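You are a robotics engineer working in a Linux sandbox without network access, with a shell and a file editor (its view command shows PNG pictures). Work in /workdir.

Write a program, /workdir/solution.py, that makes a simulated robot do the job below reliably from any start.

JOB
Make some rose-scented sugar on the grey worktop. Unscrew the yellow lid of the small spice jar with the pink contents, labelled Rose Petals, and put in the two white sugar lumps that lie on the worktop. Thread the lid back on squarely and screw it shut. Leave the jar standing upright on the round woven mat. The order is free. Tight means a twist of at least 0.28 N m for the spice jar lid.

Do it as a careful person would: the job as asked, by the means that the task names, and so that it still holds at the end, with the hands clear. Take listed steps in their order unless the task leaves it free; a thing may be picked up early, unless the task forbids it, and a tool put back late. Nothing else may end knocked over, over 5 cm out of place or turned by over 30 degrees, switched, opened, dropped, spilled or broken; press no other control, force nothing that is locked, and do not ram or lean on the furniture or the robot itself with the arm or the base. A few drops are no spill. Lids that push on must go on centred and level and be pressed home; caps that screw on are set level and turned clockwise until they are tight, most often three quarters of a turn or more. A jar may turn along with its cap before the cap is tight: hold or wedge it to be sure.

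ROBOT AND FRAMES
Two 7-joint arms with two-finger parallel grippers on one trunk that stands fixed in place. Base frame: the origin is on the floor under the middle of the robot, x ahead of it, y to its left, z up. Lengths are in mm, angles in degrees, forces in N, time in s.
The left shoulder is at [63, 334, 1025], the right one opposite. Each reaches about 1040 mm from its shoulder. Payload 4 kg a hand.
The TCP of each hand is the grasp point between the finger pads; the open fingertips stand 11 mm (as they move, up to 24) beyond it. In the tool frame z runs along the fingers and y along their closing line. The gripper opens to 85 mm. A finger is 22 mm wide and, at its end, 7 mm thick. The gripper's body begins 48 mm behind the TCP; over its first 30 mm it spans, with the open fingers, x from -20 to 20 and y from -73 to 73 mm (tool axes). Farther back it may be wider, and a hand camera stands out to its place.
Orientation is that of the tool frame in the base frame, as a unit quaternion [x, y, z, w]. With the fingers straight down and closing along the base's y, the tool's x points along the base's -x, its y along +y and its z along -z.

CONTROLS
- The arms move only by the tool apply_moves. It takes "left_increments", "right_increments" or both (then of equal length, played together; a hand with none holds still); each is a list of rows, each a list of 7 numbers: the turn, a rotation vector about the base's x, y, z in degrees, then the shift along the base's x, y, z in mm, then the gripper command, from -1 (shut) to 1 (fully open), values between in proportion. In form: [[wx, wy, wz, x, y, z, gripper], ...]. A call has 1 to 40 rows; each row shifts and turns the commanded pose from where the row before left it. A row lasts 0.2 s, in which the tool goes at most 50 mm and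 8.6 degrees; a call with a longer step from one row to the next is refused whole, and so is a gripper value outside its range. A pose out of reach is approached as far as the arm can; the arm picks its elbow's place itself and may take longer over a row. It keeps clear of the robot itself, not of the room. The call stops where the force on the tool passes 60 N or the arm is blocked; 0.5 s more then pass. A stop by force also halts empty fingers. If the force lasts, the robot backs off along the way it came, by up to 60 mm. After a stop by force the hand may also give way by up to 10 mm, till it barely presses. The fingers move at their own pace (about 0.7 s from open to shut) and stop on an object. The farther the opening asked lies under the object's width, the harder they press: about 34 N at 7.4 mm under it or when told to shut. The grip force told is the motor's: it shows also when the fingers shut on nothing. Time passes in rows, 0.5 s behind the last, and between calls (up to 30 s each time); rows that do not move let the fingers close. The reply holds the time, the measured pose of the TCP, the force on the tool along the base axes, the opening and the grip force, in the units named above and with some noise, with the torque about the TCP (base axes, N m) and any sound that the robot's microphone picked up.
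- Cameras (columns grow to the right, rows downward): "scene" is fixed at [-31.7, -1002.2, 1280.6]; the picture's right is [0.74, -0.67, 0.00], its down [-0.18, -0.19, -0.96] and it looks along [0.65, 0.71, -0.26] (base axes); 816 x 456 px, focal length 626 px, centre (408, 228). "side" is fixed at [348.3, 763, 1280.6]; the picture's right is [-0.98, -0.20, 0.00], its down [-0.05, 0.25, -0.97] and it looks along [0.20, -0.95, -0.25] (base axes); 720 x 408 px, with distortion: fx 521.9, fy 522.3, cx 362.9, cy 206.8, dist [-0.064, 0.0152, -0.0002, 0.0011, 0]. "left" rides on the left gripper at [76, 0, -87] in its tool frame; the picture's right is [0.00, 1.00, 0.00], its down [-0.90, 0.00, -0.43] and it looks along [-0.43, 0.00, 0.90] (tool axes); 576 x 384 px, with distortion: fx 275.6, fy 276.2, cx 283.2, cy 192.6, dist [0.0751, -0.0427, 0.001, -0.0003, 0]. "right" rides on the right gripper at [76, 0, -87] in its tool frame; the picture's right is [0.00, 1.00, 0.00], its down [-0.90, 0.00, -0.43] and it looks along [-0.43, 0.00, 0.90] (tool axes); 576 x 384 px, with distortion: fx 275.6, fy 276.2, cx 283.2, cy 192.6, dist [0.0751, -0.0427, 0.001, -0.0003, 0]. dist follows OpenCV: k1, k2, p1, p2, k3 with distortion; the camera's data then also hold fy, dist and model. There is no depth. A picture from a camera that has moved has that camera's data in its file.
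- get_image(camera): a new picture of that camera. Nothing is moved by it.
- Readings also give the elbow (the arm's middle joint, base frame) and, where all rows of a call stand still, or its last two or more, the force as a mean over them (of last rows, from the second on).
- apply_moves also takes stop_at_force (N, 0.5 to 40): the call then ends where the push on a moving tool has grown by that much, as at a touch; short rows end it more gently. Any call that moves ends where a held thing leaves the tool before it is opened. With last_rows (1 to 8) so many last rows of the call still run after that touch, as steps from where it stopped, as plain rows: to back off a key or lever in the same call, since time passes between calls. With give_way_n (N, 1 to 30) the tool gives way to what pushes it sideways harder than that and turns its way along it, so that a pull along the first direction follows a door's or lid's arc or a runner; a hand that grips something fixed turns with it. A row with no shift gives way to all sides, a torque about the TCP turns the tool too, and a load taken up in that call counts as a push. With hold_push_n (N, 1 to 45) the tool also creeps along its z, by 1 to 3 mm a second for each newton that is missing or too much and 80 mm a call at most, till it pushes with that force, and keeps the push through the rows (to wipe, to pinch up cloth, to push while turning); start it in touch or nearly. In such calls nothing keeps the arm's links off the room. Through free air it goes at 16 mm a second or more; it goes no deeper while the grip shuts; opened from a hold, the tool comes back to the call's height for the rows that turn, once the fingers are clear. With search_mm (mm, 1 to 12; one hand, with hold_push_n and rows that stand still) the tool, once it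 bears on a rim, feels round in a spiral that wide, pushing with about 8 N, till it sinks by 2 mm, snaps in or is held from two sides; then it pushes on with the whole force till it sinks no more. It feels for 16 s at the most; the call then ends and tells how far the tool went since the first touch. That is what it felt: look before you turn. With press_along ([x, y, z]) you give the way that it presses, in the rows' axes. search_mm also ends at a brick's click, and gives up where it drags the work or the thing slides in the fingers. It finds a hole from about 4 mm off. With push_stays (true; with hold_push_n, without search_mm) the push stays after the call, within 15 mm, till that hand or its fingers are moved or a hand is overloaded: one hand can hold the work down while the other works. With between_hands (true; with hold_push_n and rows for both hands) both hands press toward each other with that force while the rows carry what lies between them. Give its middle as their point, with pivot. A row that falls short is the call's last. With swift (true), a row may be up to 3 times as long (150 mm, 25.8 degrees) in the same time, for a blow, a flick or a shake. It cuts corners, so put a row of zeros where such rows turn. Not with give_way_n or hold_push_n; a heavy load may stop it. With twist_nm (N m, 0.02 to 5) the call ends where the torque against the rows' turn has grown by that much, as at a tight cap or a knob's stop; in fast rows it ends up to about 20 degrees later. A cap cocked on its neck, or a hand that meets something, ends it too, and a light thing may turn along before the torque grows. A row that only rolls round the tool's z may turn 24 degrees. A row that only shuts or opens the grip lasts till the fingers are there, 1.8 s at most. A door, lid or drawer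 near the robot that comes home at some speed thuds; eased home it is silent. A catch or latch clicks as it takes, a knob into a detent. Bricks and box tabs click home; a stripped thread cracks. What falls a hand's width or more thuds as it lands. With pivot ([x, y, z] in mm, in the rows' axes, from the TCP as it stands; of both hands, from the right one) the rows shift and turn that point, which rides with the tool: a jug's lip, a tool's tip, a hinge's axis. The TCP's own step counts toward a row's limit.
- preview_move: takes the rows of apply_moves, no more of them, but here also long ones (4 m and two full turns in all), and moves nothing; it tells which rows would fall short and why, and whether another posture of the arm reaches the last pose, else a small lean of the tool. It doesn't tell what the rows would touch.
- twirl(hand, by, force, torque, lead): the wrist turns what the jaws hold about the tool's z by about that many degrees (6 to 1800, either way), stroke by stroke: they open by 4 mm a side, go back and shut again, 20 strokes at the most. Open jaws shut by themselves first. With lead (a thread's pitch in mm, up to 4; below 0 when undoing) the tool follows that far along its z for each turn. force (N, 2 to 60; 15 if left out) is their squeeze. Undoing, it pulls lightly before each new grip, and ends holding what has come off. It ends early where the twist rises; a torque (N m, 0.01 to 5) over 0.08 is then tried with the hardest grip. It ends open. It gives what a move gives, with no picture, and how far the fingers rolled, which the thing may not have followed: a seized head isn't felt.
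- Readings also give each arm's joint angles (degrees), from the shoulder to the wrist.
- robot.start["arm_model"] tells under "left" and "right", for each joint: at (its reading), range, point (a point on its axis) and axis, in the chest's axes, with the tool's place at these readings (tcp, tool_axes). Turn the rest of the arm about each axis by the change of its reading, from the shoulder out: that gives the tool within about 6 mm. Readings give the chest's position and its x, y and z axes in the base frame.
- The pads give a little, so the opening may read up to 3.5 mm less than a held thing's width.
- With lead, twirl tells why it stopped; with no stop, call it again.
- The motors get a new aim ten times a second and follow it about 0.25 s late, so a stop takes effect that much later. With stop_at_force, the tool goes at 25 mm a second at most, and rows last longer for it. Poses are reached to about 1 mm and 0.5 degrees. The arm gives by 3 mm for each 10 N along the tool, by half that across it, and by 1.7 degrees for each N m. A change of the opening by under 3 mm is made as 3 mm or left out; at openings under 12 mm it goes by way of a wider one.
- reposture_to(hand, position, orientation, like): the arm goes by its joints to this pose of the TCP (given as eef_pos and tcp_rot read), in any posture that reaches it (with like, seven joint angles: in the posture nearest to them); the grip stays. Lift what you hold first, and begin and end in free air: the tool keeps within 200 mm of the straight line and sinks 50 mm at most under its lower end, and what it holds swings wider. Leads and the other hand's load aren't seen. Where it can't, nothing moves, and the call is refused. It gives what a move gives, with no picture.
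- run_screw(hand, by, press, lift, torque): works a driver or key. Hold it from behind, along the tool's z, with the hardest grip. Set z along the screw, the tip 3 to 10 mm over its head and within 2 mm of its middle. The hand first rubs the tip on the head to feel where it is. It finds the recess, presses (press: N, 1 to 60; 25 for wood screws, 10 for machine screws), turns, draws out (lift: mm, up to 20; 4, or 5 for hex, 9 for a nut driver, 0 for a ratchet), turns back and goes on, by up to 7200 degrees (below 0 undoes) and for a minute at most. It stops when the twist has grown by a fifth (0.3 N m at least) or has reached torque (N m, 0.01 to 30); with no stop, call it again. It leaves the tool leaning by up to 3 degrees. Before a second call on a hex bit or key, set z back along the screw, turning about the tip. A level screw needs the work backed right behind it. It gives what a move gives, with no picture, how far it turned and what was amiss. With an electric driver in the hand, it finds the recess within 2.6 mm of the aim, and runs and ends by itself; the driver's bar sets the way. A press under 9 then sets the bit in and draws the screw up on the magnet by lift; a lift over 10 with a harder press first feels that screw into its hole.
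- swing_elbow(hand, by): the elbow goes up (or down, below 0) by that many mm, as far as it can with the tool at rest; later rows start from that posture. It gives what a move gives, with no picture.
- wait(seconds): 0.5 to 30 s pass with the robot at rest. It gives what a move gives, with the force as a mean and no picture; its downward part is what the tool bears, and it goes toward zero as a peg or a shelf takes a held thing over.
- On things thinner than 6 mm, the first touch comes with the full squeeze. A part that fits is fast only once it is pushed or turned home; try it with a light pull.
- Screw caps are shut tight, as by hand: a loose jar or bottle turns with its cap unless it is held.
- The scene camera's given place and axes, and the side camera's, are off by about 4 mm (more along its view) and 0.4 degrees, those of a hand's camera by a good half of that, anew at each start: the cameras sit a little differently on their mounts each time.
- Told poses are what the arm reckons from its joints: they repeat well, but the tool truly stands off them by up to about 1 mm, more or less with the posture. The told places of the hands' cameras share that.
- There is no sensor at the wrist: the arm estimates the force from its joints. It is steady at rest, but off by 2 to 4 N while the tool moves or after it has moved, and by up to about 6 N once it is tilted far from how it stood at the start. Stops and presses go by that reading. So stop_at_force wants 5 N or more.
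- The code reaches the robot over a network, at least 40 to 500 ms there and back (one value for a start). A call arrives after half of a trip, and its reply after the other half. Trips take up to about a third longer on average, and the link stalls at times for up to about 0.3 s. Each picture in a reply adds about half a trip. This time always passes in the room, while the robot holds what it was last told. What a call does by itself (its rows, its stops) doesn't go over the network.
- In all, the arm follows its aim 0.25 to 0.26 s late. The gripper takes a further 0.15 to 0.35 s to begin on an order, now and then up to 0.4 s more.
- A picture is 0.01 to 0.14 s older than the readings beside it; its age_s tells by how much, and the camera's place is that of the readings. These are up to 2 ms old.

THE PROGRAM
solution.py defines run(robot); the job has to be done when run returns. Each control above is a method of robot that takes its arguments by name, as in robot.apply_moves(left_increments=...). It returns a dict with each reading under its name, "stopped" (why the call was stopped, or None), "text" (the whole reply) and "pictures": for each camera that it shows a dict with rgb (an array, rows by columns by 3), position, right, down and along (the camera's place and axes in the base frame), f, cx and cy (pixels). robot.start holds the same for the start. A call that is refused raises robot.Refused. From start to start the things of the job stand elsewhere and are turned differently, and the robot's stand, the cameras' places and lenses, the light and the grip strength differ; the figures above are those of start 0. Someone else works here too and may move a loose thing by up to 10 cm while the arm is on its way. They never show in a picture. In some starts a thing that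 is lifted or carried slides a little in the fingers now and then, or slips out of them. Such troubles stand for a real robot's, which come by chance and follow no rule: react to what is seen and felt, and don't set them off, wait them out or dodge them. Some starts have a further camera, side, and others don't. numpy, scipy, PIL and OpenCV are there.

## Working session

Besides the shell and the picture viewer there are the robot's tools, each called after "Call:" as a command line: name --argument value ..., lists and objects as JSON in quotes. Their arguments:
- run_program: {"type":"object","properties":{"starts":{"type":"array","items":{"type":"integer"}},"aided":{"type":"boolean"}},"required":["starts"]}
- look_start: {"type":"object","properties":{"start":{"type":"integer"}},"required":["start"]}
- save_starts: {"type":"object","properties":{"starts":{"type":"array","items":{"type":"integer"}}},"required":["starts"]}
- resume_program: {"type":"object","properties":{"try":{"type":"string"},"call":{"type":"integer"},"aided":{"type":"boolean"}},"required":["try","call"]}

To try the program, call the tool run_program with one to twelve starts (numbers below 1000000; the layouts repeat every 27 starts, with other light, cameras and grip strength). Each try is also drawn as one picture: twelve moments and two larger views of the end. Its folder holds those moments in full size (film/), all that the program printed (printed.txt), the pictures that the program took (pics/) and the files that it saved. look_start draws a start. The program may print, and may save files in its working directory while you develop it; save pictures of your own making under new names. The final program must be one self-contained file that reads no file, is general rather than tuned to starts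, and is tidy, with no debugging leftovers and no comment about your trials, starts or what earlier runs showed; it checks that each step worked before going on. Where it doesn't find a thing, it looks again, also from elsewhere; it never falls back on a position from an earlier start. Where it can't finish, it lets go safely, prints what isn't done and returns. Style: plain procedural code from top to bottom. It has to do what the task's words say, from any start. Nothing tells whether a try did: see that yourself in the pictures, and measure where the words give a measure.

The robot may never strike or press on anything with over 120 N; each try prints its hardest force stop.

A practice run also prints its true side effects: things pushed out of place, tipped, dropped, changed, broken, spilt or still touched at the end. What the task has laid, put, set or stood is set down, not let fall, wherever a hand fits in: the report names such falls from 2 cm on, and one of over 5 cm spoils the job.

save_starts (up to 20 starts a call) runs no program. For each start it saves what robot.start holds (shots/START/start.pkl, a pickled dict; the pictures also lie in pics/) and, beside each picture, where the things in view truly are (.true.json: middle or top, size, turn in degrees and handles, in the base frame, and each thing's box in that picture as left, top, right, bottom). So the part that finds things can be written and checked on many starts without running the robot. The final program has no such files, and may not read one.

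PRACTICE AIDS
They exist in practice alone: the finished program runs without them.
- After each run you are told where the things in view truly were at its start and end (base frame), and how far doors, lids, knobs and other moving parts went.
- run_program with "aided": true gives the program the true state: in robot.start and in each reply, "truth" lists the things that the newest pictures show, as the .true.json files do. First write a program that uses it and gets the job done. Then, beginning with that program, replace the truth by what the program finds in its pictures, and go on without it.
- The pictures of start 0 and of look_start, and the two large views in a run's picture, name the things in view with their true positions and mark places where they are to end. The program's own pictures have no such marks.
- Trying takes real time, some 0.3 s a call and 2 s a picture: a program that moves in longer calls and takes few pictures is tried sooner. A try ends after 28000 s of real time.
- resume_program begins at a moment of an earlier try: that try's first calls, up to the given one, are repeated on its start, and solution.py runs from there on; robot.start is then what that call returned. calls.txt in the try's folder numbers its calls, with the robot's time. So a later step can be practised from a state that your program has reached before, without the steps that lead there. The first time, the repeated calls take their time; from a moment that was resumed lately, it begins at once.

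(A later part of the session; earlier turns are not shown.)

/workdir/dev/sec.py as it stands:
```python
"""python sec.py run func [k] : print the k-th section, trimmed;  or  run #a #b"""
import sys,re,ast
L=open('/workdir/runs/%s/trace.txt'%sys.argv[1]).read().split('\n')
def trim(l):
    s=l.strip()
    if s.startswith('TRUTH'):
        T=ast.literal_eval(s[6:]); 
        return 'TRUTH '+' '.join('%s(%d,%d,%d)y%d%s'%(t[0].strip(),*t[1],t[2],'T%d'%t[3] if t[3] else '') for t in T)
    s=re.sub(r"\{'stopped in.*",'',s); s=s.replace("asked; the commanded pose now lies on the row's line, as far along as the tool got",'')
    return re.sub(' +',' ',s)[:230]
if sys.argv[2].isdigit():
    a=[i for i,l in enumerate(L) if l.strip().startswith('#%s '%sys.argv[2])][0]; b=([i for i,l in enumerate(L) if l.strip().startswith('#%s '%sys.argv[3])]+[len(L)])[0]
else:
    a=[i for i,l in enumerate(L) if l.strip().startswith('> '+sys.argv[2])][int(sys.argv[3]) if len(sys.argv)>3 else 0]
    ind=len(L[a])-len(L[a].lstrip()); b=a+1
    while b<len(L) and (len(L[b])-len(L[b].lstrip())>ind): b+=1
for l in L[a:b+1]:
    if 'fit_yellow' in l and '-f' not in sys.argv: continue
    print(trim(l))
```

Call:
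run_program --starts '[108,111,116,125,127,132]' --aided true

```text
start 108: the program ran to its end; ended at 270 s after 111 calls; force stops 0; side effects: none; picture: runs/014_start108/film.png
truly, at the start (base frame, mm): spice jar middle [810.0, -601.0, 935.0], turned -163.0 degrees; woven table mat middle [530.0, -119.0, 894.0], turned 103.0 degrees; sugar lump middle [428.0, -522.0, 897.0], turned -101.0 degrees; sugar lump middle [725.0, 120.0, 897.0], turned 35.0 degrees; dishwasher program dial middle [408.0, 90.0, 772.0], turned to 0.0 degrees (shut 0.0, open 240.0); dishwasher start button middle [417.0, -190.0, 766.0], slid to -0.0 (shut 0.0, open 2.0)
truly, at the end (base frame, mm): spice jar middle [527.0, -110.0, 943.0], turned -118.0 degrees; woven table mat middle [527.0, -114.0, 894.0], turned 104.0 degrees; sugar lump middle [520.0, -115.0, 924.0], turned -60.0 degrees; sugar lump middle [524.0, -111.0, 909.0], turned 45.0 degrees; spice jar lid middle [627.0, -222.0, 897.0], turned 48.0 degrees; hanging mug middle [887.0, 509.0, 1317.0], turned -90.0 degrees; spice jar lid middle [890.0, -526.0, 976.0], turned -81.0 degrees; spice jar lid middle [880.0, -376.0, 976.0], turned -69.0 degrees; spice jar middle [890.0, -526.0, 935.0], turned -81.0 degrees; coffee grinder speed dial middle [839.0, -740.0, 986.0], turned to 0.0 degrees (shut 0.0, open 120.0); hanging mug middle [887.0, 649.0, 1317.0], turned -90.0 degrees; spice jar middle [880.0, -376.0, 935.0], turned -69.0 degrees; cutlery drawer middle [628.0, -443.0, 708.0], slid to 0.0 (shut 0.0, open 368.0); coffee grinder middle [910.0, -740.0, 1045.0], turned -90.0 degrees
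truly, parts that move: dishwasher program dial turns from 0 (shut) to 240 (open) degrees: 0 at the start, 0 to 0 on the way, 0 at the end; dishwasher start button slides from 0 (shut) to 2 (open) mm: -0 at the start, -0 to -0 on the way, -0 at the end; extractor switch turns from -8 (shut) to 8 (open) degrees: -8 at the start, -8 to -8 on the way, -8 at the end; coffee grinder speed dial turns from 0 (shut) to 120 (open) degrees: 0 at the start, 0 to 0 on the way, 0 at the end; cutlery drawer slides from 0 (shut) to 368 (open) mm: 0 at the start, 0 to 0 on the way, 0 at the end; air fryer basket slides from 0 (shut) to 195 (open) mm: 0 at the start, 0 to 0 on the way, 0 at the end
Stopped: it found no way there; nothing moved.
Not done: screw the lid tight; leave the jar on the mat.
t=270

start 111: the program ran to its end; ended at 339 s after 146 calls; force stops 0; side effects: spice/cap on the floor; spice/cap was dropped, not set down; picture: runs/014_start111/film.png
truly, at the start (base frame, mm): spice jar middle [913.0, -533.0, 935.0], turned -36.0 degrees; woven table mat middle [601.0, 32.0, 894.0], turned 20.0 degrees; sugar lump middle [682.0, -345.0, 897.0], turned -143.0 degrees; sugar lump middle [711.0, 224.0, 897.0], turned -12.0 degrees
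truly, at the end (base frame, mm): spice jar middle [571.0, 43.0, 943.0], turned 22.0 degrees; woven table mat middle [600.0, 28.0, 894.0], turned 20.0 degrees; sugar lump middle [573.0, 41.0, 926.0], turned -175.0 degrees; sugar lump middle [570.0, 41.0, 909.0], turned -29.0 degrees; hanging mug middle [887.0, 509.0, 1317.0], turned -90.0 degrees
truly, parts that move: extractor switch turns from -8 (shut) to 8 (open) degrees: -8 at the start, -8 to -8 on the way, -8 at the end; dishwasher program dial turns from 0 (shut) to 240 (open) degrees: 0 at the start, 0 to 0 on the way, 0 at the end; coffee grinder speed dial turns from 0 (shut) to 120 (open) degrees: 0 at the start, 0 to 0 on the way, 0 at the end; cutlery drawer slides from 0 (shut) to 368 (open) mm: 0 at the start, 0 to 0 on the way, 0 at the end
solution.py:190: UserWarning: Gimbal lock detected. Setting third angle to zero since it is not possible to uniquely determine all angles.
  shift_by(hand, *way_to(hand, pose), **options)
Stopped: it found no way there; nothing moved.
Not done: screw the lid tight; leave the jar on the mat.
t=339

start 116: the program ran to its end; ended at 405 s after 214 calls; force stops 0; side effects: none; picture: runs/014_start116/film.png
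truly, at the start (base frame, mm): spice jar middle [803.0, -618.0, 935.0], turned -72.0 degrees; woven table mat middle [551.0, 11.0, 894.0], turned 89.0 degrees; sugar lump middle [741.0, -289.0, 897.0], turned 154.0 degrees; sugar lump middle [755.0, 105.0, 897.0], turned -169.0 degrees; dishwasher program dial middle [458.0, 40.0, 772.0], turned to 0.0 degrees (shut 0.0, open 240.0); dishwasher power button middle [467.0, 100.0, 766.0], slid to -0.0 (shut 0.0, open 2.0)
truly, at the end (base frame, mm): spice jar middle [571.0, 40.0, 943.0], turned -15.0 degrees; woven table mat middle [552.0, 11.0, 894.0], turned 89.0 degrees; sugar lump middle [572.0, 40.0, 909.0], turned -144.0 degrees; sugar lump middle [564.0, 47.0, 924.0], turned 129.0 degrees; hanging mug middle [937.0, 459.0, 1317.0], turned -90.0 degrees
truly, parts that move: dishwasher program dial turns from 0 (shut) to 240 (open) degrees: 0 at the start, 0 to 0 on the way, 0 at the end; dishwasher power button slides from 0 (shut) to 2 (open) mm: -0 at the start, -0 to -0 on the way, -0 at the end; dishwasher start button slides from 0 (shut) to 2 (open) mm: -0 at the start, -0 to -0 on the way, -0 at the end; coffee grinder speed dial turns from 0 (shut) to 120 (open) degrees: 0 at the start, 0 to 0 on the way, 0 at the end; extractor switch turns from -8 (shut) to 8 (open) degrees: -8 at the start, -8 to -8 on the way, -8 at the end; cutlery drawer slides from 0 (shut) to 368 (open) mm: 0 at the start, 0 to 0 on the way, 0 at the end; air fryer temperature dial turns from 0 (shut) to 270 (open) degrees: 0 at the start, 0 to 0 on the way, 0 at the end; air fryer basket slides from 0 (shut) to 195 (open) mm: 0 at the start, 0 to 0 on the way, 0 at the end
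Stopped: the lid is nowhere to be seen.
Not done: screw the lid tight; leave the jar on the mat.
t=405

start 125: the program ran to its end; ended at 540 s after 238 calls; force stops 0; side effects: none; picture: runs/014_start125/film.png
truly, at the start (base frame, mm): spice jar middle [771.0, -734.0, 935.0], turned 0.0 degrees; woven table mat middle [531.0, -108.0, 894.0], turned 121.0 degrees; sugar lump middle [570.0, -408.0, 897.0], turned 165.0 degrees; sugar lump middle [485.0, 136.0, 897.0], turned 13.0 degrees; dishwasher program dial middle [408.0, 90.0, 772.0], turned to 0.0 degrees (shut 0.0, open 240.0); dishwasher start button middle [417.0, -190.0, 766.0], slid to -0.0 (shut 0.0, open 2.0)
truly, at the end (base frame, mm): spice jar middle [533.0, -109.0, 943.0], turned -27.0 degrees; woven table mat middle [532.0, -111.0, 894.0], turned 121.0 degrees; sugar lump middle [532.0, -107.0, 909.0], turned -152.0 degrees; sugar lump middle [525.0, -107.0, 924.0], turned 22.0 degrees; spice jar lid middle [798.0, -430.0, 976.0], turned -69.0 degrees; spice jar lid middle [808.0, -580.0, 976.0], turned -81.0 degrees; spice jar middle [798.0, -430.0, 935.0], turned -69.0 degrees; spice jar middle [808.0, -580.0, 935.0], turned -81.0 degrees; coffee grinder speed dial middle [839.0, -740.0, 986.0], turned to 0.0 degrees (shut 0.0, open 120.0); hanging mug middle [887.0, 649.0, 1317.0], turned -90.0 degrees; spice jar lid middle [533.0, -109.0, 984.0], turned -116.0 degrees; cutlery drawer middle [628.0, -443.0, 708.0], slid to 0.0 (shut 0.0, open 368.0); coffee grinder middle [910.0, -740.0, 1045.0], turned -90.0 degrees
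truly, parts that move: dishwasher program dial turns from 0 (shut) to 240 (open) degrees: 0 at the start, 0 to 0 on the way, 0 at the end; dishwasher start button slides from 0 (shut) to 2 (open) mm: -0 at the start, -0 to -0 on the way, -0 at the end; extractor switch turns from -8 (shut) to 8 (open) degrees: -8 at the start, -8 to -8 on the way, -8 at the end; dishwasher power button slides from 0 (shut) to 2 (open) mm: -0 at the start, -0 to -0 on the way, -0 at the end; coffee grinder speed dial turns from 0 (shut) to 120 (open) degrees: 0 at the start, 0 to 0 on the way, 0 at the end; air fryer temperature dial turns from 0 (shut) to 270 (open) degrees: 0 at the start, 0 to 0 on the way, 0 at the end; air fryer basket slides from 0 (shut) to 195 (open) mm: 0 at the start, 0 to 0 on the way, 0 at the end; air fryer timer dial turns from 0 (shut) to 270 (open) degrees: 0 at the start, 0 to 0 on the way, 0 at the end
The job is done.
t=540

start 127: the program ran to its end; ended at 370 s after 196 calls; force stops 0; side effects: none; picture: runs/014_start127/film.png
truly, at the start (base frame, mm): spice jar middle [750.0, -411.0, 935.0], turned 4.0 degrees; woven table mat middle [616.0, -148.0, 894.0], turned 24.0 degrees; sugar lump middle [441.0, -209.0, 897.0], turned 29.0 degrees; sugar lump middle [591.0, 289.0, 897.0], turned 102.0 degrees; dishwasher program dial middle [408.0, 40.0, 772.0], turned to 0.0 degrees (shut 0.0, open 240.0); dishwasher power button middle [417.0, 100.0, 766.0], slid to -0.0 (shut 0.0, open 2.0); dishwasher start button middle [417.0, -240.0, 766.0], slid to -0.0 (shut 0.0, open 2.0); spice jar lid middle [750.0, -411.0, 976.0], turned 4.0 degrees
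truly, at the end (base frame, mm): spice jar middle [600.0, -153.0, 943.0], turned 35.0 degrees; woven table mat middle [616.0, -150.0, 894.0], turned 24.0 degrees; sugar lump middle [598.0, -153.0, 909.0], turned 20.0 degrees; sugar lump middle [596.0, -144.0, 924.0], turned 18.0 degrees; spice jar lid middle [602.0, -311.0, 897.0], turned 85.0 degrees; spice jar lid middle [890.0, -480.0, 976.0], turned -81.0 degrees; hanging mug middle [887.0, 459.0, 1317.0], turned -90.0 degrees; hanging mug middle [887.0, 599.0, 1317.0], turned -90.0 degrees; spice jar middle [890.0, -480.0, 935.0], turned -81.0 degrees; spice jar lid middle [880.0, -330.0, 976.0], turned -69.0 degrees; spice jar middle [880.0, -330.0, 935.0], turned -69.0 degrees; cutlery drawer middle [628.0, -493.0, 708.0], slid to 0.0 (shut 0.0, open 368.0); coffee grinder speed dial middle [839.0, -790.0, 986.0], turned to 0.0 degrees (shut 0.0, open 120.0)
truly, parts that move: dishwasher program dial turns from 0 (shut) to 240 (open) degrees: 0 at the start, 0 to 0 on the way, 0 at the end; dishwasher power button slides from 0 (shut) to 2 (open) mm: -0 at the start, -0 to -0 on the way, -0 at the end; dishwasher start button slides from 0 (shut) to 2 (open) mm: -0 at the start, -0 to -0 on the way, -0 at the end; extractor switch turns from -8 (shut) to 8 (open) degrees: -8 at the start, -8 to -8 on the way, -8 at the end; cutlery drawer slides from 0 (shut) to 368 (open) mm: 0 at the start, 0 to 0 on the way, 0 at the end; coffee grinder speed dial turns from 0 (shut) to 120 (open) degrees: 0 at the start, 0 to 0 on the way, 0 at the end
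Stopped: it found no way there; nothing moved.
Not done: screw the lid tight; leave the jar on the mat.
t=370

start 132: the program ran to its end; ended at 279 s after 149 calls; force stops 0; side effects: none; picture: runs/014_start132/film.png
truly, at the start (base frame, mm): spice jar middle [608.0, -345.0, 935.0], turned 83.0 degrees; woven table mat middle [584.0, -180.0, 894.0], turned 6.0 degrees; sugar lump middle [689.0, -409.0, 897.0], turned 116.0 degrees; sugar lump middle [577.0, 143.0, 897.0], turned -112.0 degrees; spice jar lid middle [608.0, -345.0, 976.0], turned 83.0 degrees; dishwasher program dial middle [408.0, 90.0, 772.0], turned to 0.0 degrees (shut 0.0, open 240.0); dishwasher power button middle [417.0, 150.0, 766.0], slid to -0.0 (shut 0.0, open 2.0); spice jar lid middle [808.0, -430.0, 976.0], turned -69.0 degrees
truly, at the end (base frame, mm): spice jar middle [581.0, -180.0, 943.0], turned 100.0 degrees; woven table mat middle [584.0, -180.0, 894.0], turned 6.0 degrees; sugar lump middle [589.0, -175.0, 926.0], turned 17.0 degrees; sugar lump middle [580.0, -180.0, 909.0], turned -163.0 degrees; spice jar lid middle [808.0, -430.0, 976.0], turned -69.0 degrees; spice jar lid middle [639.0, -321.0, 897.0], turned -46.0 degrees; spice jar lid middle [818.0, -580.0, 976.0], turned -81.0 degrees; spice jar middle [808.0, -430.0, 935.0], turned -69.0 degrees; spice jar middle [818.0, -580.0, 935.0], turned -81.0 degrees; hanging mug middle [887.0, 509.0, 1317.0], turned -90.0 degrees; hanging mug middle [887.0, 649.0, 1317.0], turned -90.0 degrees
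truly, parts that move: dishwasher program dial turns from 0 (shut) to 240 (open) degrees: 0 at the start, 0 to 0 on the way, 0 at the end; dishwasher power button slides from 0 (shut) to 2 (open) mm: -0 at the start, -0 to -0 on the way, -0 at the end; extractor switch turns from -8 (shut) to 8 (open) degrees: -8 at the start, -8 to -8 on the way, -8 at the end; dishwasher start button slides from 0 (shut) to 2 (open) mm: -0 at the start, -0 to -0 on the way, -0 at the end; coffee grinder speed dial turns from 0 (shut) to 120 (open) degrees: 0 at the start, 0 to 0 on the way, 0 at the end; serving tool drawer slides from 0 (shut) to 368 (open) mm: 0 at the start, 0 to 0 on the way, 0 at the end
Stopped: it found no way there; nothing moved.
Not done: screw the lid tight; leave the jar on the mat.
t=279
```

```bash
cd /workdir/dev; python ev.py 014 | cut -d'|' -f1; cat > s.sh <<'E'
python /workdir/dev/sec.py "$@" | grep -v ' look ' | sed 's/F \[.*\] Tz [-0-9.]* //; s/\(jar\|lid\)([0-9,-]*,9\(35\|76\))y-\(69\|81\)//g; s/mat([^ ]*//' | cut -c1-160
E
sh s.sh 014_start111 turn_lid_over 0 | tail -14;  sh s.sh 014_start127 ready_lid 1 | tail -24; sh s.sh 014_start116 ready_lid 0 -f | head -12
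```

```text
014_start108 survey carryR holdL gripR unscrewR layR pick dropL pick dropR survey <<flip>> turnR gripR 
014_start111 survey carryR holdR gripL unscrewL layL pick dropR <<lumpdrop/0.7>> [#64 'thud'] F pick dropL survey pick dropL survey <<flip>> turnL gripL [#142 'thud'] [#143 'thud'] !S 
014_start116 survey carryR holdR gripL unscrewL layL <<liddrop/0.4/30>> [#46 'thud'] pick dropR pick !S !S !S !S !S !S !S survey pick !S !S !S !S !S !S !S !S survey pick dropL !S !S survey readyL searchL 
014_start125 survey carryR <<tip/1/20>> F search stand turnL carryL carryR holdL gripR unscrewR layR pick dropR pick dropR survey readyR holdL gripR seatR <<lidtilt/9/0>> !S [#176 t sank and bears again, or is held from ] F layR readyR holdL gripR seatR screwR survey 
014_start127 survey carryR holdL gripR unscrewR layR pick dropL <<lumpdrop/0.9>> [#63 'thud'] F pick dropR survey pick dropR survey readyR holdL gripR seatR <<seatdrop/0.7>> F layR readyR searchL layR liesR turnR gripR 
014_start132 survey carryR holdL gripR unscrewR layR <<liddrop/0.8/50>> [#43 'thud'] pick dropR <<lumpdrop/0.3>> [#62 'thud'] F pick dropR survey pick dropR survey readyR searchL liesR turnR gripR 
< home_in = [597.2 199.7 890. ]
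#130 apply l 280.7 [597.3 199.2 914.7] y-13.8 t0.3 w59.5/0 q [ 9 39 -8 75 5 66 -4]
#131 apply l 281.8 [597.2 199.7 915.6] y-13.2 t0.2 w59.5/0 q [ 9 39 -8 75 5 66 -4]
#132 apply l 283.8 [597.1 199.5 915.8] y-13.3 t0.2 w42.0/42 q [ 9 39 -8 75 5 66 -4]
#133 apply l 286.7 [ 596.9 199.9 1139.3] y-13.3 t0.2 w42.0/42 q [ 11 37 -7 38 4 106 -2]
#134 repos l 300.8 [ 429.9 17.5 1200.1] y-45.1 t89.8 w42.0/41 q [ 14 20 17 114 88 -96 -46]
#135 repos r 311.4 [ 429.6 -136.9 1199.9] y180.0 t0.2 w85.2/0 q [-25 23 -10 111 104 -99 44]
#136 apply r 313.1 [ 430.6 -48.2 1199.7] y180.0 t0.2 w60.5/0 q [-16 21 -14 114 95 -88 44]
#137 apply r 315.3 [ 429.6 -17.6 1200.4] y-179.9 t-0.2 w60.5/0 q [-12 21 -16 114 92 -84 45]
#138 apply r 317.5 [ 429.7 -17.8 1199.6] y-179.8 t-0.3 w41.6/42 q [-12 21 -16 114 92 -84 45]
#139 apply l 319.1 [ 430. 17.5 1200.1] y-45.1 t89.9 w60.1/0 q [ 14 20 17 114 88 -96 -46]
#140 apply l 321.0 [ 429.9 137.7 1200. ] y90.0 t90.0 w60.1/0 q [ -5 22 16 111 100 -109 -45]
#141 repos l 331.2 [ 539.8 504.6 1139.6] y20.0 t15.0 w60.1/0 q [-7 16 19 73 -6 77 5]
> clear_hands () t=331
< home_in = [ 602.2 -311.6 890. ]
> lies_upside_down (right, [ 602.2 -311.6 890. ]) t=333
#179 apply r 335.6 [ 602.6 -311.7 941.2] y1.8 t-0.3 w0.0/34 q [-10 38 -21 74 14 71 -10]
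#180 apply r 337.2 [ 601.9 -311.8 919.8] y1.7 t0.5 w0.0/35 q [-10 39 -21 77 14 66 -11]
#181 apply r 339.4 [ 601.9 -312.2 1040.3] y1.8 t0.5 w0.0/34 q [-10 35 -23 62 13 85 -9]
#182 apply r 341.6 [ 601.9 -312.2 1040.1] y1.8 t0.5 w84.9/0 q [-10 35 -23 62 13 85 -9]
< lies_upside_down = True
> turn_lid_over (right) t=342
> grip_lid (right, lid) t=342
> home_in (right, lid, <lambda>) t=342
#183 apply r 342.6 [ 602.3 -310.8 1054.8] y1.8 t-0.3 w84.9/0 q [ -9 35 -22 58 13 89 -8]
TRUTH jar(600,-153,943)y35  lump(598,-153,909)y20 lump(596,-144,924)y18T9 lid(602,-312,897)y85T180    
< find_yellow (cam184, lid, [ 602.2 -311.6 890. ]) = [ 602.1 -311.6 890. ]
< home_in = [ 602.1 -311.6 890. ]
> home_in (right, lid, <lambda>, 60) t=343
#185 apply r 344.6 [ 601.6 -312.2 954.4] y1.7 t0.1 w60.0/0 q [-10 37 -21 73 14 72 -10]
TRUTH jar(600,-153,943)y35  lump(598,-153,909)y20 lump(596,-144,924)y18T9 lid(602,-312,897)y85T180    
< find_yellow (cam186, lid, [ 602.1 -311.6 890. ]) = [ 602.5 -311.8 890. ]
< home_in = [ 602.5 -311.8 890. ]
#187 apply r 347.1 [ 603.2 -312.1 915.6] y2.2 t-0.1 w60.0/0 q [-10 40 -22 76 15 67 -11]
#188 apply r 348.0 [ 602.7 -311.4 915.1] y1.8 t-0.0 w60.0/0 q [-10 40 -22 77 15 66 -11]
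#189 apply r 350.1 [ 602.7 -311.4 915. ] y1.8 t-0.0 w41.6/43 q [-10 40 -22 76 15 66 -11]
#190 apply r 352.9 [ 602.6 -311.2 1139.4] y1.8 t-0.1 w41.6/43 q [ -6 36 -21 41 12 105 -6]
> clear_hands () t=353
> ready_lid (left) t=350
< plan_lid_grip (left, [591. 95.1 898. ]) = [591. 95.1 928.5 -83.9 0. 0. ]
> home_in (left, lid, <lambda>) t=350
#179 apply r 353.9 [ 539.2 -505.5 1140.3] y-19.9 t14.5 w85.2/0 q [ 3 17 34 72 -12 79 10]
#180 apply l 356.3 [ 590.9 94.7 1067. ] y-24.1 t0.0 w85.2/0 q [ 13 42 -31 45 21 97 -10]
TRUTH jar(571,40,943)y-15  lump(572,40,909)y-144 lump(564,47,924)y129T10 lid(534,16,919)y116T90 
< fit_yellow (cam181, lid, [529. 15.1 898. ], (12, 12, 0)) = ([529.3 14.7 898. ], 0.56)
< fit_yellow (cam181, lid, [591. 95.1 898. ], (12, 12, 0)) = ([594.5 90.9 898. ], 0.21)
< find_yellow (cam181, lid, [591. 95.1 898. ]) = None
> search (lid, left) t=356
TRUTH jar(571,40,943)y-15  lump(572,40,909)y-144 lump(564,47,924)y129T10 lid(534,16,919)y116T90 
< fit_yellow (cam182, lid, [528.9 14. 898. ], (12, 12, 0)) = ([529.4 14.8 898. ], 0.54)
```

```bash
cd /workdir/dev; ls; wc main.py; sed -n 1,420p main.py
```

```text
acc.py
base0.py
build.sh
cal.py
cal2.py
collect.py
cover.py
det.py
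ed.py
ev.py
fz.py
idx.py
inject.py
logsheet.py
m0.png
m1.png
m2.png
main.py
main_v012.py
mkinj.py
mont.py
off.py
old_main.py
per.py
rep.py
rg.py
s.sh
sec.py
sheet.py
summ.py
summ2.py
summ3.py
t.png
t2.png
tfit.py
tly.py
tseat.py
util.py
v1.py
wrap.py
 1181  6088 48915 main.py
"""Rose-scented sugar: open the Rose Petals jar, put two lumps in, shut it, leave it on the mat.

A place is [x, y, z] in the base frame; the place of a thing is the middle of its underside.
A pose is [x, y, z, yaw, tilt, bank]: the TCP, the heading of the hand's camera side, and how far
the fingers lean from straight down, along that heading and across it.
"""
import functools
import itertools

import cv2
import numpy as np
from scipy import ndimage
from scipy.spatial.transform import Rotation

# Sizes of the worktop and the things on it (mm).
WORKTOP = 890.0
MAT_RADIUS, MAT_HEIGHT = 112.0, 8.0
JAR_RADIUS, RIM_HEIGHT, SHUT_HEIGHT = 24.0, 90.0, 93.0
WAIST_HEIGHT = 44.0
LID_RADIUS, LID_HEIGHT = 21.0, 15.0
LUMP_HALF, LUMP_HEIGHT = 8.6, 15.0
THREAD_LEAD, THREAD_RISE = 4.0, 3.0
TIGHT_NM = 0.45

# The yellow walls of each thing: radius (below 0 for an inner wall), top, height.
YELLOW_WALLS = {
    "shut jar": [(LID_RADIUS, SHUT_HEIGHT, 19.0)],
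    "open jar": [(LID_RADIUS, 76.0, 2.0), (-18.0, 76.0, 2.0)],
    "lid": [(LID_RADIUS, LID_HEIGHT, LID_HEIGHT)],
}

# The robot. Poses are those of the left hand; the right one mirrors them.
SHOULDERS = {"left": np.array([60.0, 330.0, 1025.0]), "right": np.array([60.0, -330.0, 1025.0])}
OTHER = {"left": "right", "right": "left"}
SIDE = {"left": 1, "right": -1}
WRIST_TO_TCP, WRIST_REACH, TIP_REACH = 310.0, 718.0, 24.5
OPEN = 85.0
TOUCH_N = 7.0
CARRY_GAP = 26.0
CLEAR_HEIGHT, SWING_HEIGHT = WORKTOP + 150, WORKTOP + 250
VIEWS = [[600, 380, 1230, 8, 55], [440, 255, 1180, -4, 36], [360, 360, 1180, 5, 22],
         [520, 130, 1220, -22, 46], [560, 370, 1180, 5, 38], [355, 285, 1180, -8, 22],
         [450, 560, 1200, 30, 38]]
HAND_CORNERS = np.array([[x, side * y, z] for side in (-1, 1) for xs, y, z in (
    ((-11, 11), 28, 20), ((-20, 20), 45, -15), ((-20, 20), 62, -40), ((-38, 38), 40, -70),
    ((-58, 97), 25, -80)) for x in xs], float)

UP = np.array([0.0, 0.0, 1.0])
AROUND = np.array([[np.cos(angle), np.sin(angle), 0] for angle in np.arange(48) * np.pi / 24])
CELL = 4.0
GRID = np.stack(np.meshgrid(np.arange(150, 1250, CELL), np.arange(-1000, 1000, CELL), [WORKTOP],
                            indexing="ij"), -1)[:, :, 0]

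ROBOT = {}  # the robot, its last readings, the openings asked for and the cameras' mounts
SCENE = {}  # where things were last seen, and how far the job has come


# ---------------------------------------------------------------- geometry

def heading(degrees):
    angle = np.radians(degrees)
    return np.stack([np.cos(angle), np.sin(angle), 0 * angle], -1)


def apart(a, b):
    """Level distance between places."""
    return np.linalg.norm(a[..., :2] - b[..., :2], axis=-1)


def direction(start, goal):
    x, y = goal[:2] - start[:2]
    return np.degrees(np.arctan2(y, x))


def bearing(hand, place):
    return direction(SHOULDERS[hand], place)


def rotation_of(pose):
    yaw, tilt, bank = pose[-3:]
    return Rotation.from_euler("ZXY", [yaw, 180 + bank, tilt], degrees=True)


def aim(place, ahead, yaw, tilt, bank=0):
    """The pose that has the place on the tool's axis, so far ahead of the TCP."""
    angles = [yaw, tilt, bank]
    return np.array([*(place - rotation_of(angles).apply(ahead * UP)), *angles])


def backed(pose, by):
    return aim(pose[:3], by, *pose[3:])


def shifted(pose, by):
    return pose + [*by, 0, 0, 0]


def raised(pose, by):
    return shifted(pose, by * UP)


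def mirrored(hand, x, y, z, yaw, tilt):
    """A pose given for the left hand, as this hand takes it."""
    return np.array([x, SIDE[hand] * y, z, SIDE[hand] * yaw, tilt, 0.0])


def in_reach(hand, pose):
    return np.linalg.norm(backed(pose, WRIST_TO_TCP)[:3] - SHOULDERS[hand]) < WRIST_REACH


def within_reach(hand, pose):
    """The pose, drawn toward the shoulder as far as the reach asks for."""
    while not in_reach(hand, pose):
        pose = shifted(pose, -2 * heading(bearing(hand, pose)))
    return pose


def most_upright(hand, place, ahead, least_tilt=0):
    """Aim at the place from the shoulder's side, leaning no more than the reach asks for."""
    for tilt in np.arange(least_tilt, 62, 2):
        pose = aim(place, ahead, bearing(hand, place), tilt)
        if in_reach(hand, pose):
            break
    return pose


def nearest_hand(place):
    return min(SHOULDERS, key=lambda hand: apart(SHOULDERS[hand], place))


def grounded(place):
    """The point of the worktop or the mat that lies under the place."""
    on_mat = SCENE["mat"] is not None and apart(place, SCENE["mat"]) < MAT_RADIUS
    return np.array([place[0], place[1], WORKTOP + MAT_HEIGHT * on_mat])


def read_map(name, places):
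    cells = ((places[..., :2] - GRID[0, 0, :2]) / CELL).reshape(-1, 2)
    return ndimage.map_coordinates(SCENE[name], cells.T, order=1).reshape(places.shape[:-1])


# ---------------------------------------------------------------- moving

def command(control, **arguments):
    ROBOT["readings"] = getattr(ROBOT["robot"], control)(**arguments)
    return ROBOT["readings"]


def reading(hand, name):
    return np.array(ROBOT["readings"][f"{hand}_{name}"], float)


def tcp(hand):
    return reading(hand, "eef_pos"), Rotation.from_quat(reading(hand, "tcp_rot"))


def pose_of(hand):
    position, rotation = tcp(hand)
    yaw, bank, lean = (rotation * rotation_of([0, 0, 0])).as_euler("ZXY", degrees=True)
    return np.array([*position, yaw, -lean, bank])


def tilt_of(hand):
    return np.degrees(np.arccos(np.clip(-tcp(hand)[1].apply(UP)[2], -1, 1)))


def shift_by(hand, shift, turn=(0, 0, 0), opening=None, speed=240, **options):
    """Go along a straight line, easing in and out. False if the robot stopped on the way."""
    if opening is not None:
        ROBOT["opening"][hand] = opening
    grip = 2 * ROBOT["opening"][hand] / OPEN - 1
    count = int(max(np.linalg.norm(shift) / (0.2 * speed), np.linalg.norm(turn) / 8.4)) + 1
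    shares = [1] if count == 1 else [1 / 3, 2 / 3] + [1] * (count - 2) + [2 / 3, 1 / 3]
    step = np.array([*turn, *shift]) / count
    rows = [[*(share * step).tolist(), float(grip)] for share in shares + [0]]
    for first in range(0, len(rows), 40):
        increments = {f"{hand}_increments": rows[first:first + 40]}
        if command("apply_moves", **increments, **options)["stopped"]:
            return False
    return True


def way_to(hand, pose):
    position, rotation = tcp(hand)
    return pose[:3] - position, (rotation_of(pose) * rotation.inv()).as_rotvec(degrees=True)


def move(hand, pose, **options):
    """Go straight to the pose, and tell whether the hand got there."""
    shift_by(hand, *way_to(hand, pose), **options)
    return all(np.linalg.norm(rest) < 4 for rest in way_to(hand, pose))


def creep(hand, pose):
    """Go slowly to the pose, stopping at a touch, and take out what error remains."""
    if not move(hand, pose, stop_at_force=TOUCH_N):
        return False
    if not ROBOT["readings"]["stopped"] and np.linalg.norm(way_to(hand, pose)[0]) > 0.6:
        move(hand, pose)
    return True


def lift(hand, height=CLEAR_HEIGHT):
    """Rise to at least this height, as straight up as the reach allows."""
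    rise = height - tcp(hand)[0][2]
    if rise > 1:
        move(hand, within_reach(hand, raised(pose_of(hand), rise)), speed=150)


def unwind(hand):
    """Roll the hand back to the middle of its wrist's range."""
    model = ROBOT["robot"].start["arm_model"][hand]
    roll = -reading(hand, "joint angles")[6] * np.dot(model["axis"][6], model["tool_axes"][2])
    shift_by(hand, np.zeros(3), tcp(hand)[1].apply(roll * UP))


def reposture(hand, pose):
    """Go to the pose with the elbow up and the wrist in the middle of its range."""
    inward = -SIDE[hand] * bearing(hand, backed(pose, WRIST_TO_TCP))
    command("reposture_to", hand=hand, position=pose[:3].tolist(),
            orientation=rotation_of(pose).as_quat().tolist(),
            like=[float(inward), 15, 0, 100, 0, float(65 - pose[4]), 0])


def swing(hand, pose):
    """Rise well clear of the worktop, then go by the joints to above the pose."""
    lift(hand, SWING_HEIGHT)
    reposture(hand, within_reach(hand, raised(pose, max(0, SWING_HEIGHT - pose[2]))))


def travel(hand, pose, opening=OPEN):
    """Bring an empty hand to a pose in free air; by its joints where the wrist must bend over."""
    if (tilt_of(hand) > 65) != (pose[4] > 65):
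        swing(hand, pose)
    if not move(hand, pose, opening=opening):
        swing(hand, pose)
        if not move(hand, pose):
            raise RuntimeError(f"the {hand} hand cannot get to {np.round(pose[:3])}")


def rest_pose(hand):
    """A pose high up to the side, away from the jar."""
    for yaw in (20, 35, 50, 65):
        pose = mirrored(hand, *(SHOULDERS["left"] + 510 * heading(yaw) + 115 * UP), yaw, 15)
        if SCENE["jar"] is None or apart(pose, SCENE["jar"]) > 240:
            break
    return pose


def rest(hand):
    if np.linalg.norm(way_to(hand, rest_pose(hand))[0]) > 10:
        travel(hand, rest_pose(hand))


def set_fingers(hand, opening):
    shift_by(hand, np.zeros(3), opening=opening)


def is_free(hand):
    return ROBOT["opening"][hand] > 0


def holds(hand, width):
    return abs(reading(hand, "width") - width) < 4.5


def let_go(hand, opening):
    """Open the fingers and draw the hand up, clear of all that stands on the worktop."""
    set_fingers(hand, opening)
    position, rotation = tcp(hand)
    rise = max(CLEAR_HEIGHT - position[2], 20)
    shift_by(hand, rise * (UP - 0.6 * rotation.apply(UP) * [1, 1, 0]), speed=150)


def lower(hand, gap):
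    """Lower what the hand carries by about the gap, until it stands."""
    if gap > 36:
        shift_by(hand, (24 - gap) * UP, speed=150)
    shift_by(hand, -(min(gap, 36) + 8) * UP, stop_at_force=TOUCH_N)


def put_down(hand, gap):
    opening = reading(hand, "width") + 22
    lower(hand, gap)
    let_go(hand, opening)


# ---------------------------------------------------------------- pictures

def project(camera, places):
    rays = places - camera["position"]
    depth = np.maximum(rays @ camera["along"], 1e-3)
    x, y = rays @ camera["right"] / depth, rays @ camera["down"] / depth
    k1, k2, p1, p2, k3 = camera.get("dist", np.zeros(5))
    r2 = np.minimum(x * x + y * y, 2.0)
    gain = 1 + r2 * (k1 + r2 * (k2 + r2 * k3))
    u = x * (gain + 2 * p1 * y) + p2 * (r2 + 2 * x * x)
    v = y * (gain + 2 * p2 * x) + p1 * (r2 + 2 * y * y)
    pixels = np.stack([u * camera["f"] + camera["cx"],
                       v * camera.get("fy", camera["f"]) + camera["cy"]], -1)
    return np.where(r2[..., None] < 2.0, pixels, -99.0)


def sample(image, pixels):
    return ndimage.map_coordinates(image, [pixels[..., 1], pixels[..., 0]], order=1, cval=np.nan)


def seen_at(camera, layer, places):
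    """A layer of the picture, read at a two-dimensional array of places."""
    pixels = project(camera, places).astype(np.float32)
    return cv2.remap(camera[layer].astype(np.float32), pixels, None, cv2.INTER_LINEAR)


def patch(middle, reach, height):
    """A level square of places, 2 mm apart."""
    steps = np.arange(-reach, reach, 2.0)
    return middle + np.stack(np.meshgrid(steps, steps, [height], indexing="ij"), -1)[:, :, 0]


def ring_mask(outer, inner=-1):
    size = int(outer)
    radius = np.hypot(*np.mgrid[-size:size + 1, -size:size + 1])
    return (radius <= outer) & (radius > inner)


def mean_within(image, outer, inner=-1):
    mask = ring_mask(outer, inner)
    return cv2.filter2D(image, -1, mask / mask.sum())


def peaks(score, least):
    """The cells of the highest local maxima."""
    tops, count = ndimage.label((score > ndimage.maximum_filter(score, 11) - 1e-5) & (score > least))
    cells = ndimage.maximum_position(score, tops, range(1, count + 1)) if count else []
    return sorted(cells, key=lambda cell: -score[cell])[:8]


def fit_outline(camera, layer, points, outward, span, slack=0.0):
    """Shift an outline, within the span, to where the layer falls off across it.

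    Returns the shift and the fall at each point.
    """
    normals = project(camera, points + outward) - project(camera, points)
    scale = np.linalg.norm(normals, axis=-1, keepdims=True) + 1e-6
    shift, span = np.zeros(3), np.array(span, float)
    while span.max() > 0.25:
        axes = [np.linspace(-half, half, 9 if half else 1) for half in span]
        shifts = shift + np.stack(np.meshgrid(*axes), -1).reshape(-1, 3)
        pixels = project(camera, points + shifts[:, None])
        across = normals / scale * max(1.0, np.median(scale) * max(slack, span.max() / 4))
        falls = np.nan_to_num(sample(camera[layer], pixels - across)
                              - sample(camera[layer], pixels + across))
        best = np.argmax(np.sqrt(np.maximum(falls, 0) + 0.01).sum(1))
        shift, span = shifts[best], span / 2.5
    return shift, falls[best]


def mount_of(hand, picture):
    """The hand's camera in the tool frame, as the robot tells it."""
    position, rotation = tcp(hand)
    mount = dict(picture, position=picture["position"] - position, error=np.zeros(3))
    for name in ("position", "right", "down", "along"):
        mount[name] = rotation.inv().apply(np.array(mount[name]))
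    mount["dark"] = 1 - picture["rgb"].mean(2) / 255
    return mount


def calibrate(mount, rgb):
    """Find how far the camera sits off its told place, from the outline of the open pads."""
    mount["dark"] = np.minimum(mount["dark"], 1 - rgb.mean(2) / 255)
    points, outward = [], []
    for side in (-1, 1):
        y = side * OPEN / 2
        points += [[x, y, 11.5] for x in np.linspace(-5, 6, 10)]
        points += [[-11, y, z] for z in np.linspace(-23, -1, 10)]
        points += [[8.7, y + side * out, 11.5] for out in np.linspace(1, 5, 10)]
        outward += [[0, -side, 0]] * 20 + [[1, 0, 0]] * 10
    mount["error"], _ = fit_outline(mount, "dark", np.array(points), np.array(outward), (8, 8, 8))


def colour_layers(rgb):
    """Sort the pixels by colour, taking the worktop's grey as white."""
    rgb = rgb.astype(np.float32) + 2
    grey = rgb.mean(2)
    tint = np.ptp(rgb, axis=2) / grey
    bright = grey >= np.median(grey)
    plain = bright & (tint <= max(0.3, np.percentile(tint[bright], 5)))
    rgb = cv2.GaussianBlur(rgb / np.median(rgb[plain], axis=0), (0, 0), 0.7)
    grey = rgb.mean(2)
    hue, tint, value = np.moveaxis(cv2.cvtColor(rgb, cv2.COLOR_RGB2HSV), 2, 0)
    smooth = ndimage.gaussian_gradient_magnitude(np.log(grey), 1.0) < 0.028
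    smooth = ndimage.binary_erosion(smooth & (tint < 0.25) & (value > 0.3), iterations=2)
    regions, _ = ndimage.label(smooth)
    sizes = np.bincount(regions.ravel(), smooth.ravel())
    return {
        "grey": grey,
        "tint": tint,
        "warm": rgb[..., 1] - rgb[..., 2],
        "bare": ndimage.binary_dilation((sizes > 0.3 * sizes.max())[regions], iterations=3),
        "yellow": (hue > 33) & (hue < 66) & (value > 0.25)
                  & (tint > np.interp(hue, [38, 50], [0.72, 0.4])),
        "straw": (hue > 24) & (hue < 48) & (tint > 0.3) & (tint < 0.72) & (value > 0.2),
        "pink": (hue > 310) & (tint > 0.3) & (value > 0.15),
    }


def look(hand):
    """Take a picture with the hand's camera; returns its layers and its place in the room."""
    picture = ROBOT["robot"].get_image(camera=hand)["pictures"][hand]
    mount = ROBOT["mount"][hand]
    if reading(hand, "width") > OPEN - 0.6:
        calibrate(mount, picture["rgb"])
    position, rotation = tcp(hand)
    camera = dict(picture, **colour_layers(picture["rgb"]))
    camera["position"] = position + rotation.apply(mount["position"] - mount["error"])
    for name in ("right", "down", "along"):
        camera[name] = rotation.apply(mount[name])
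    return camera
```

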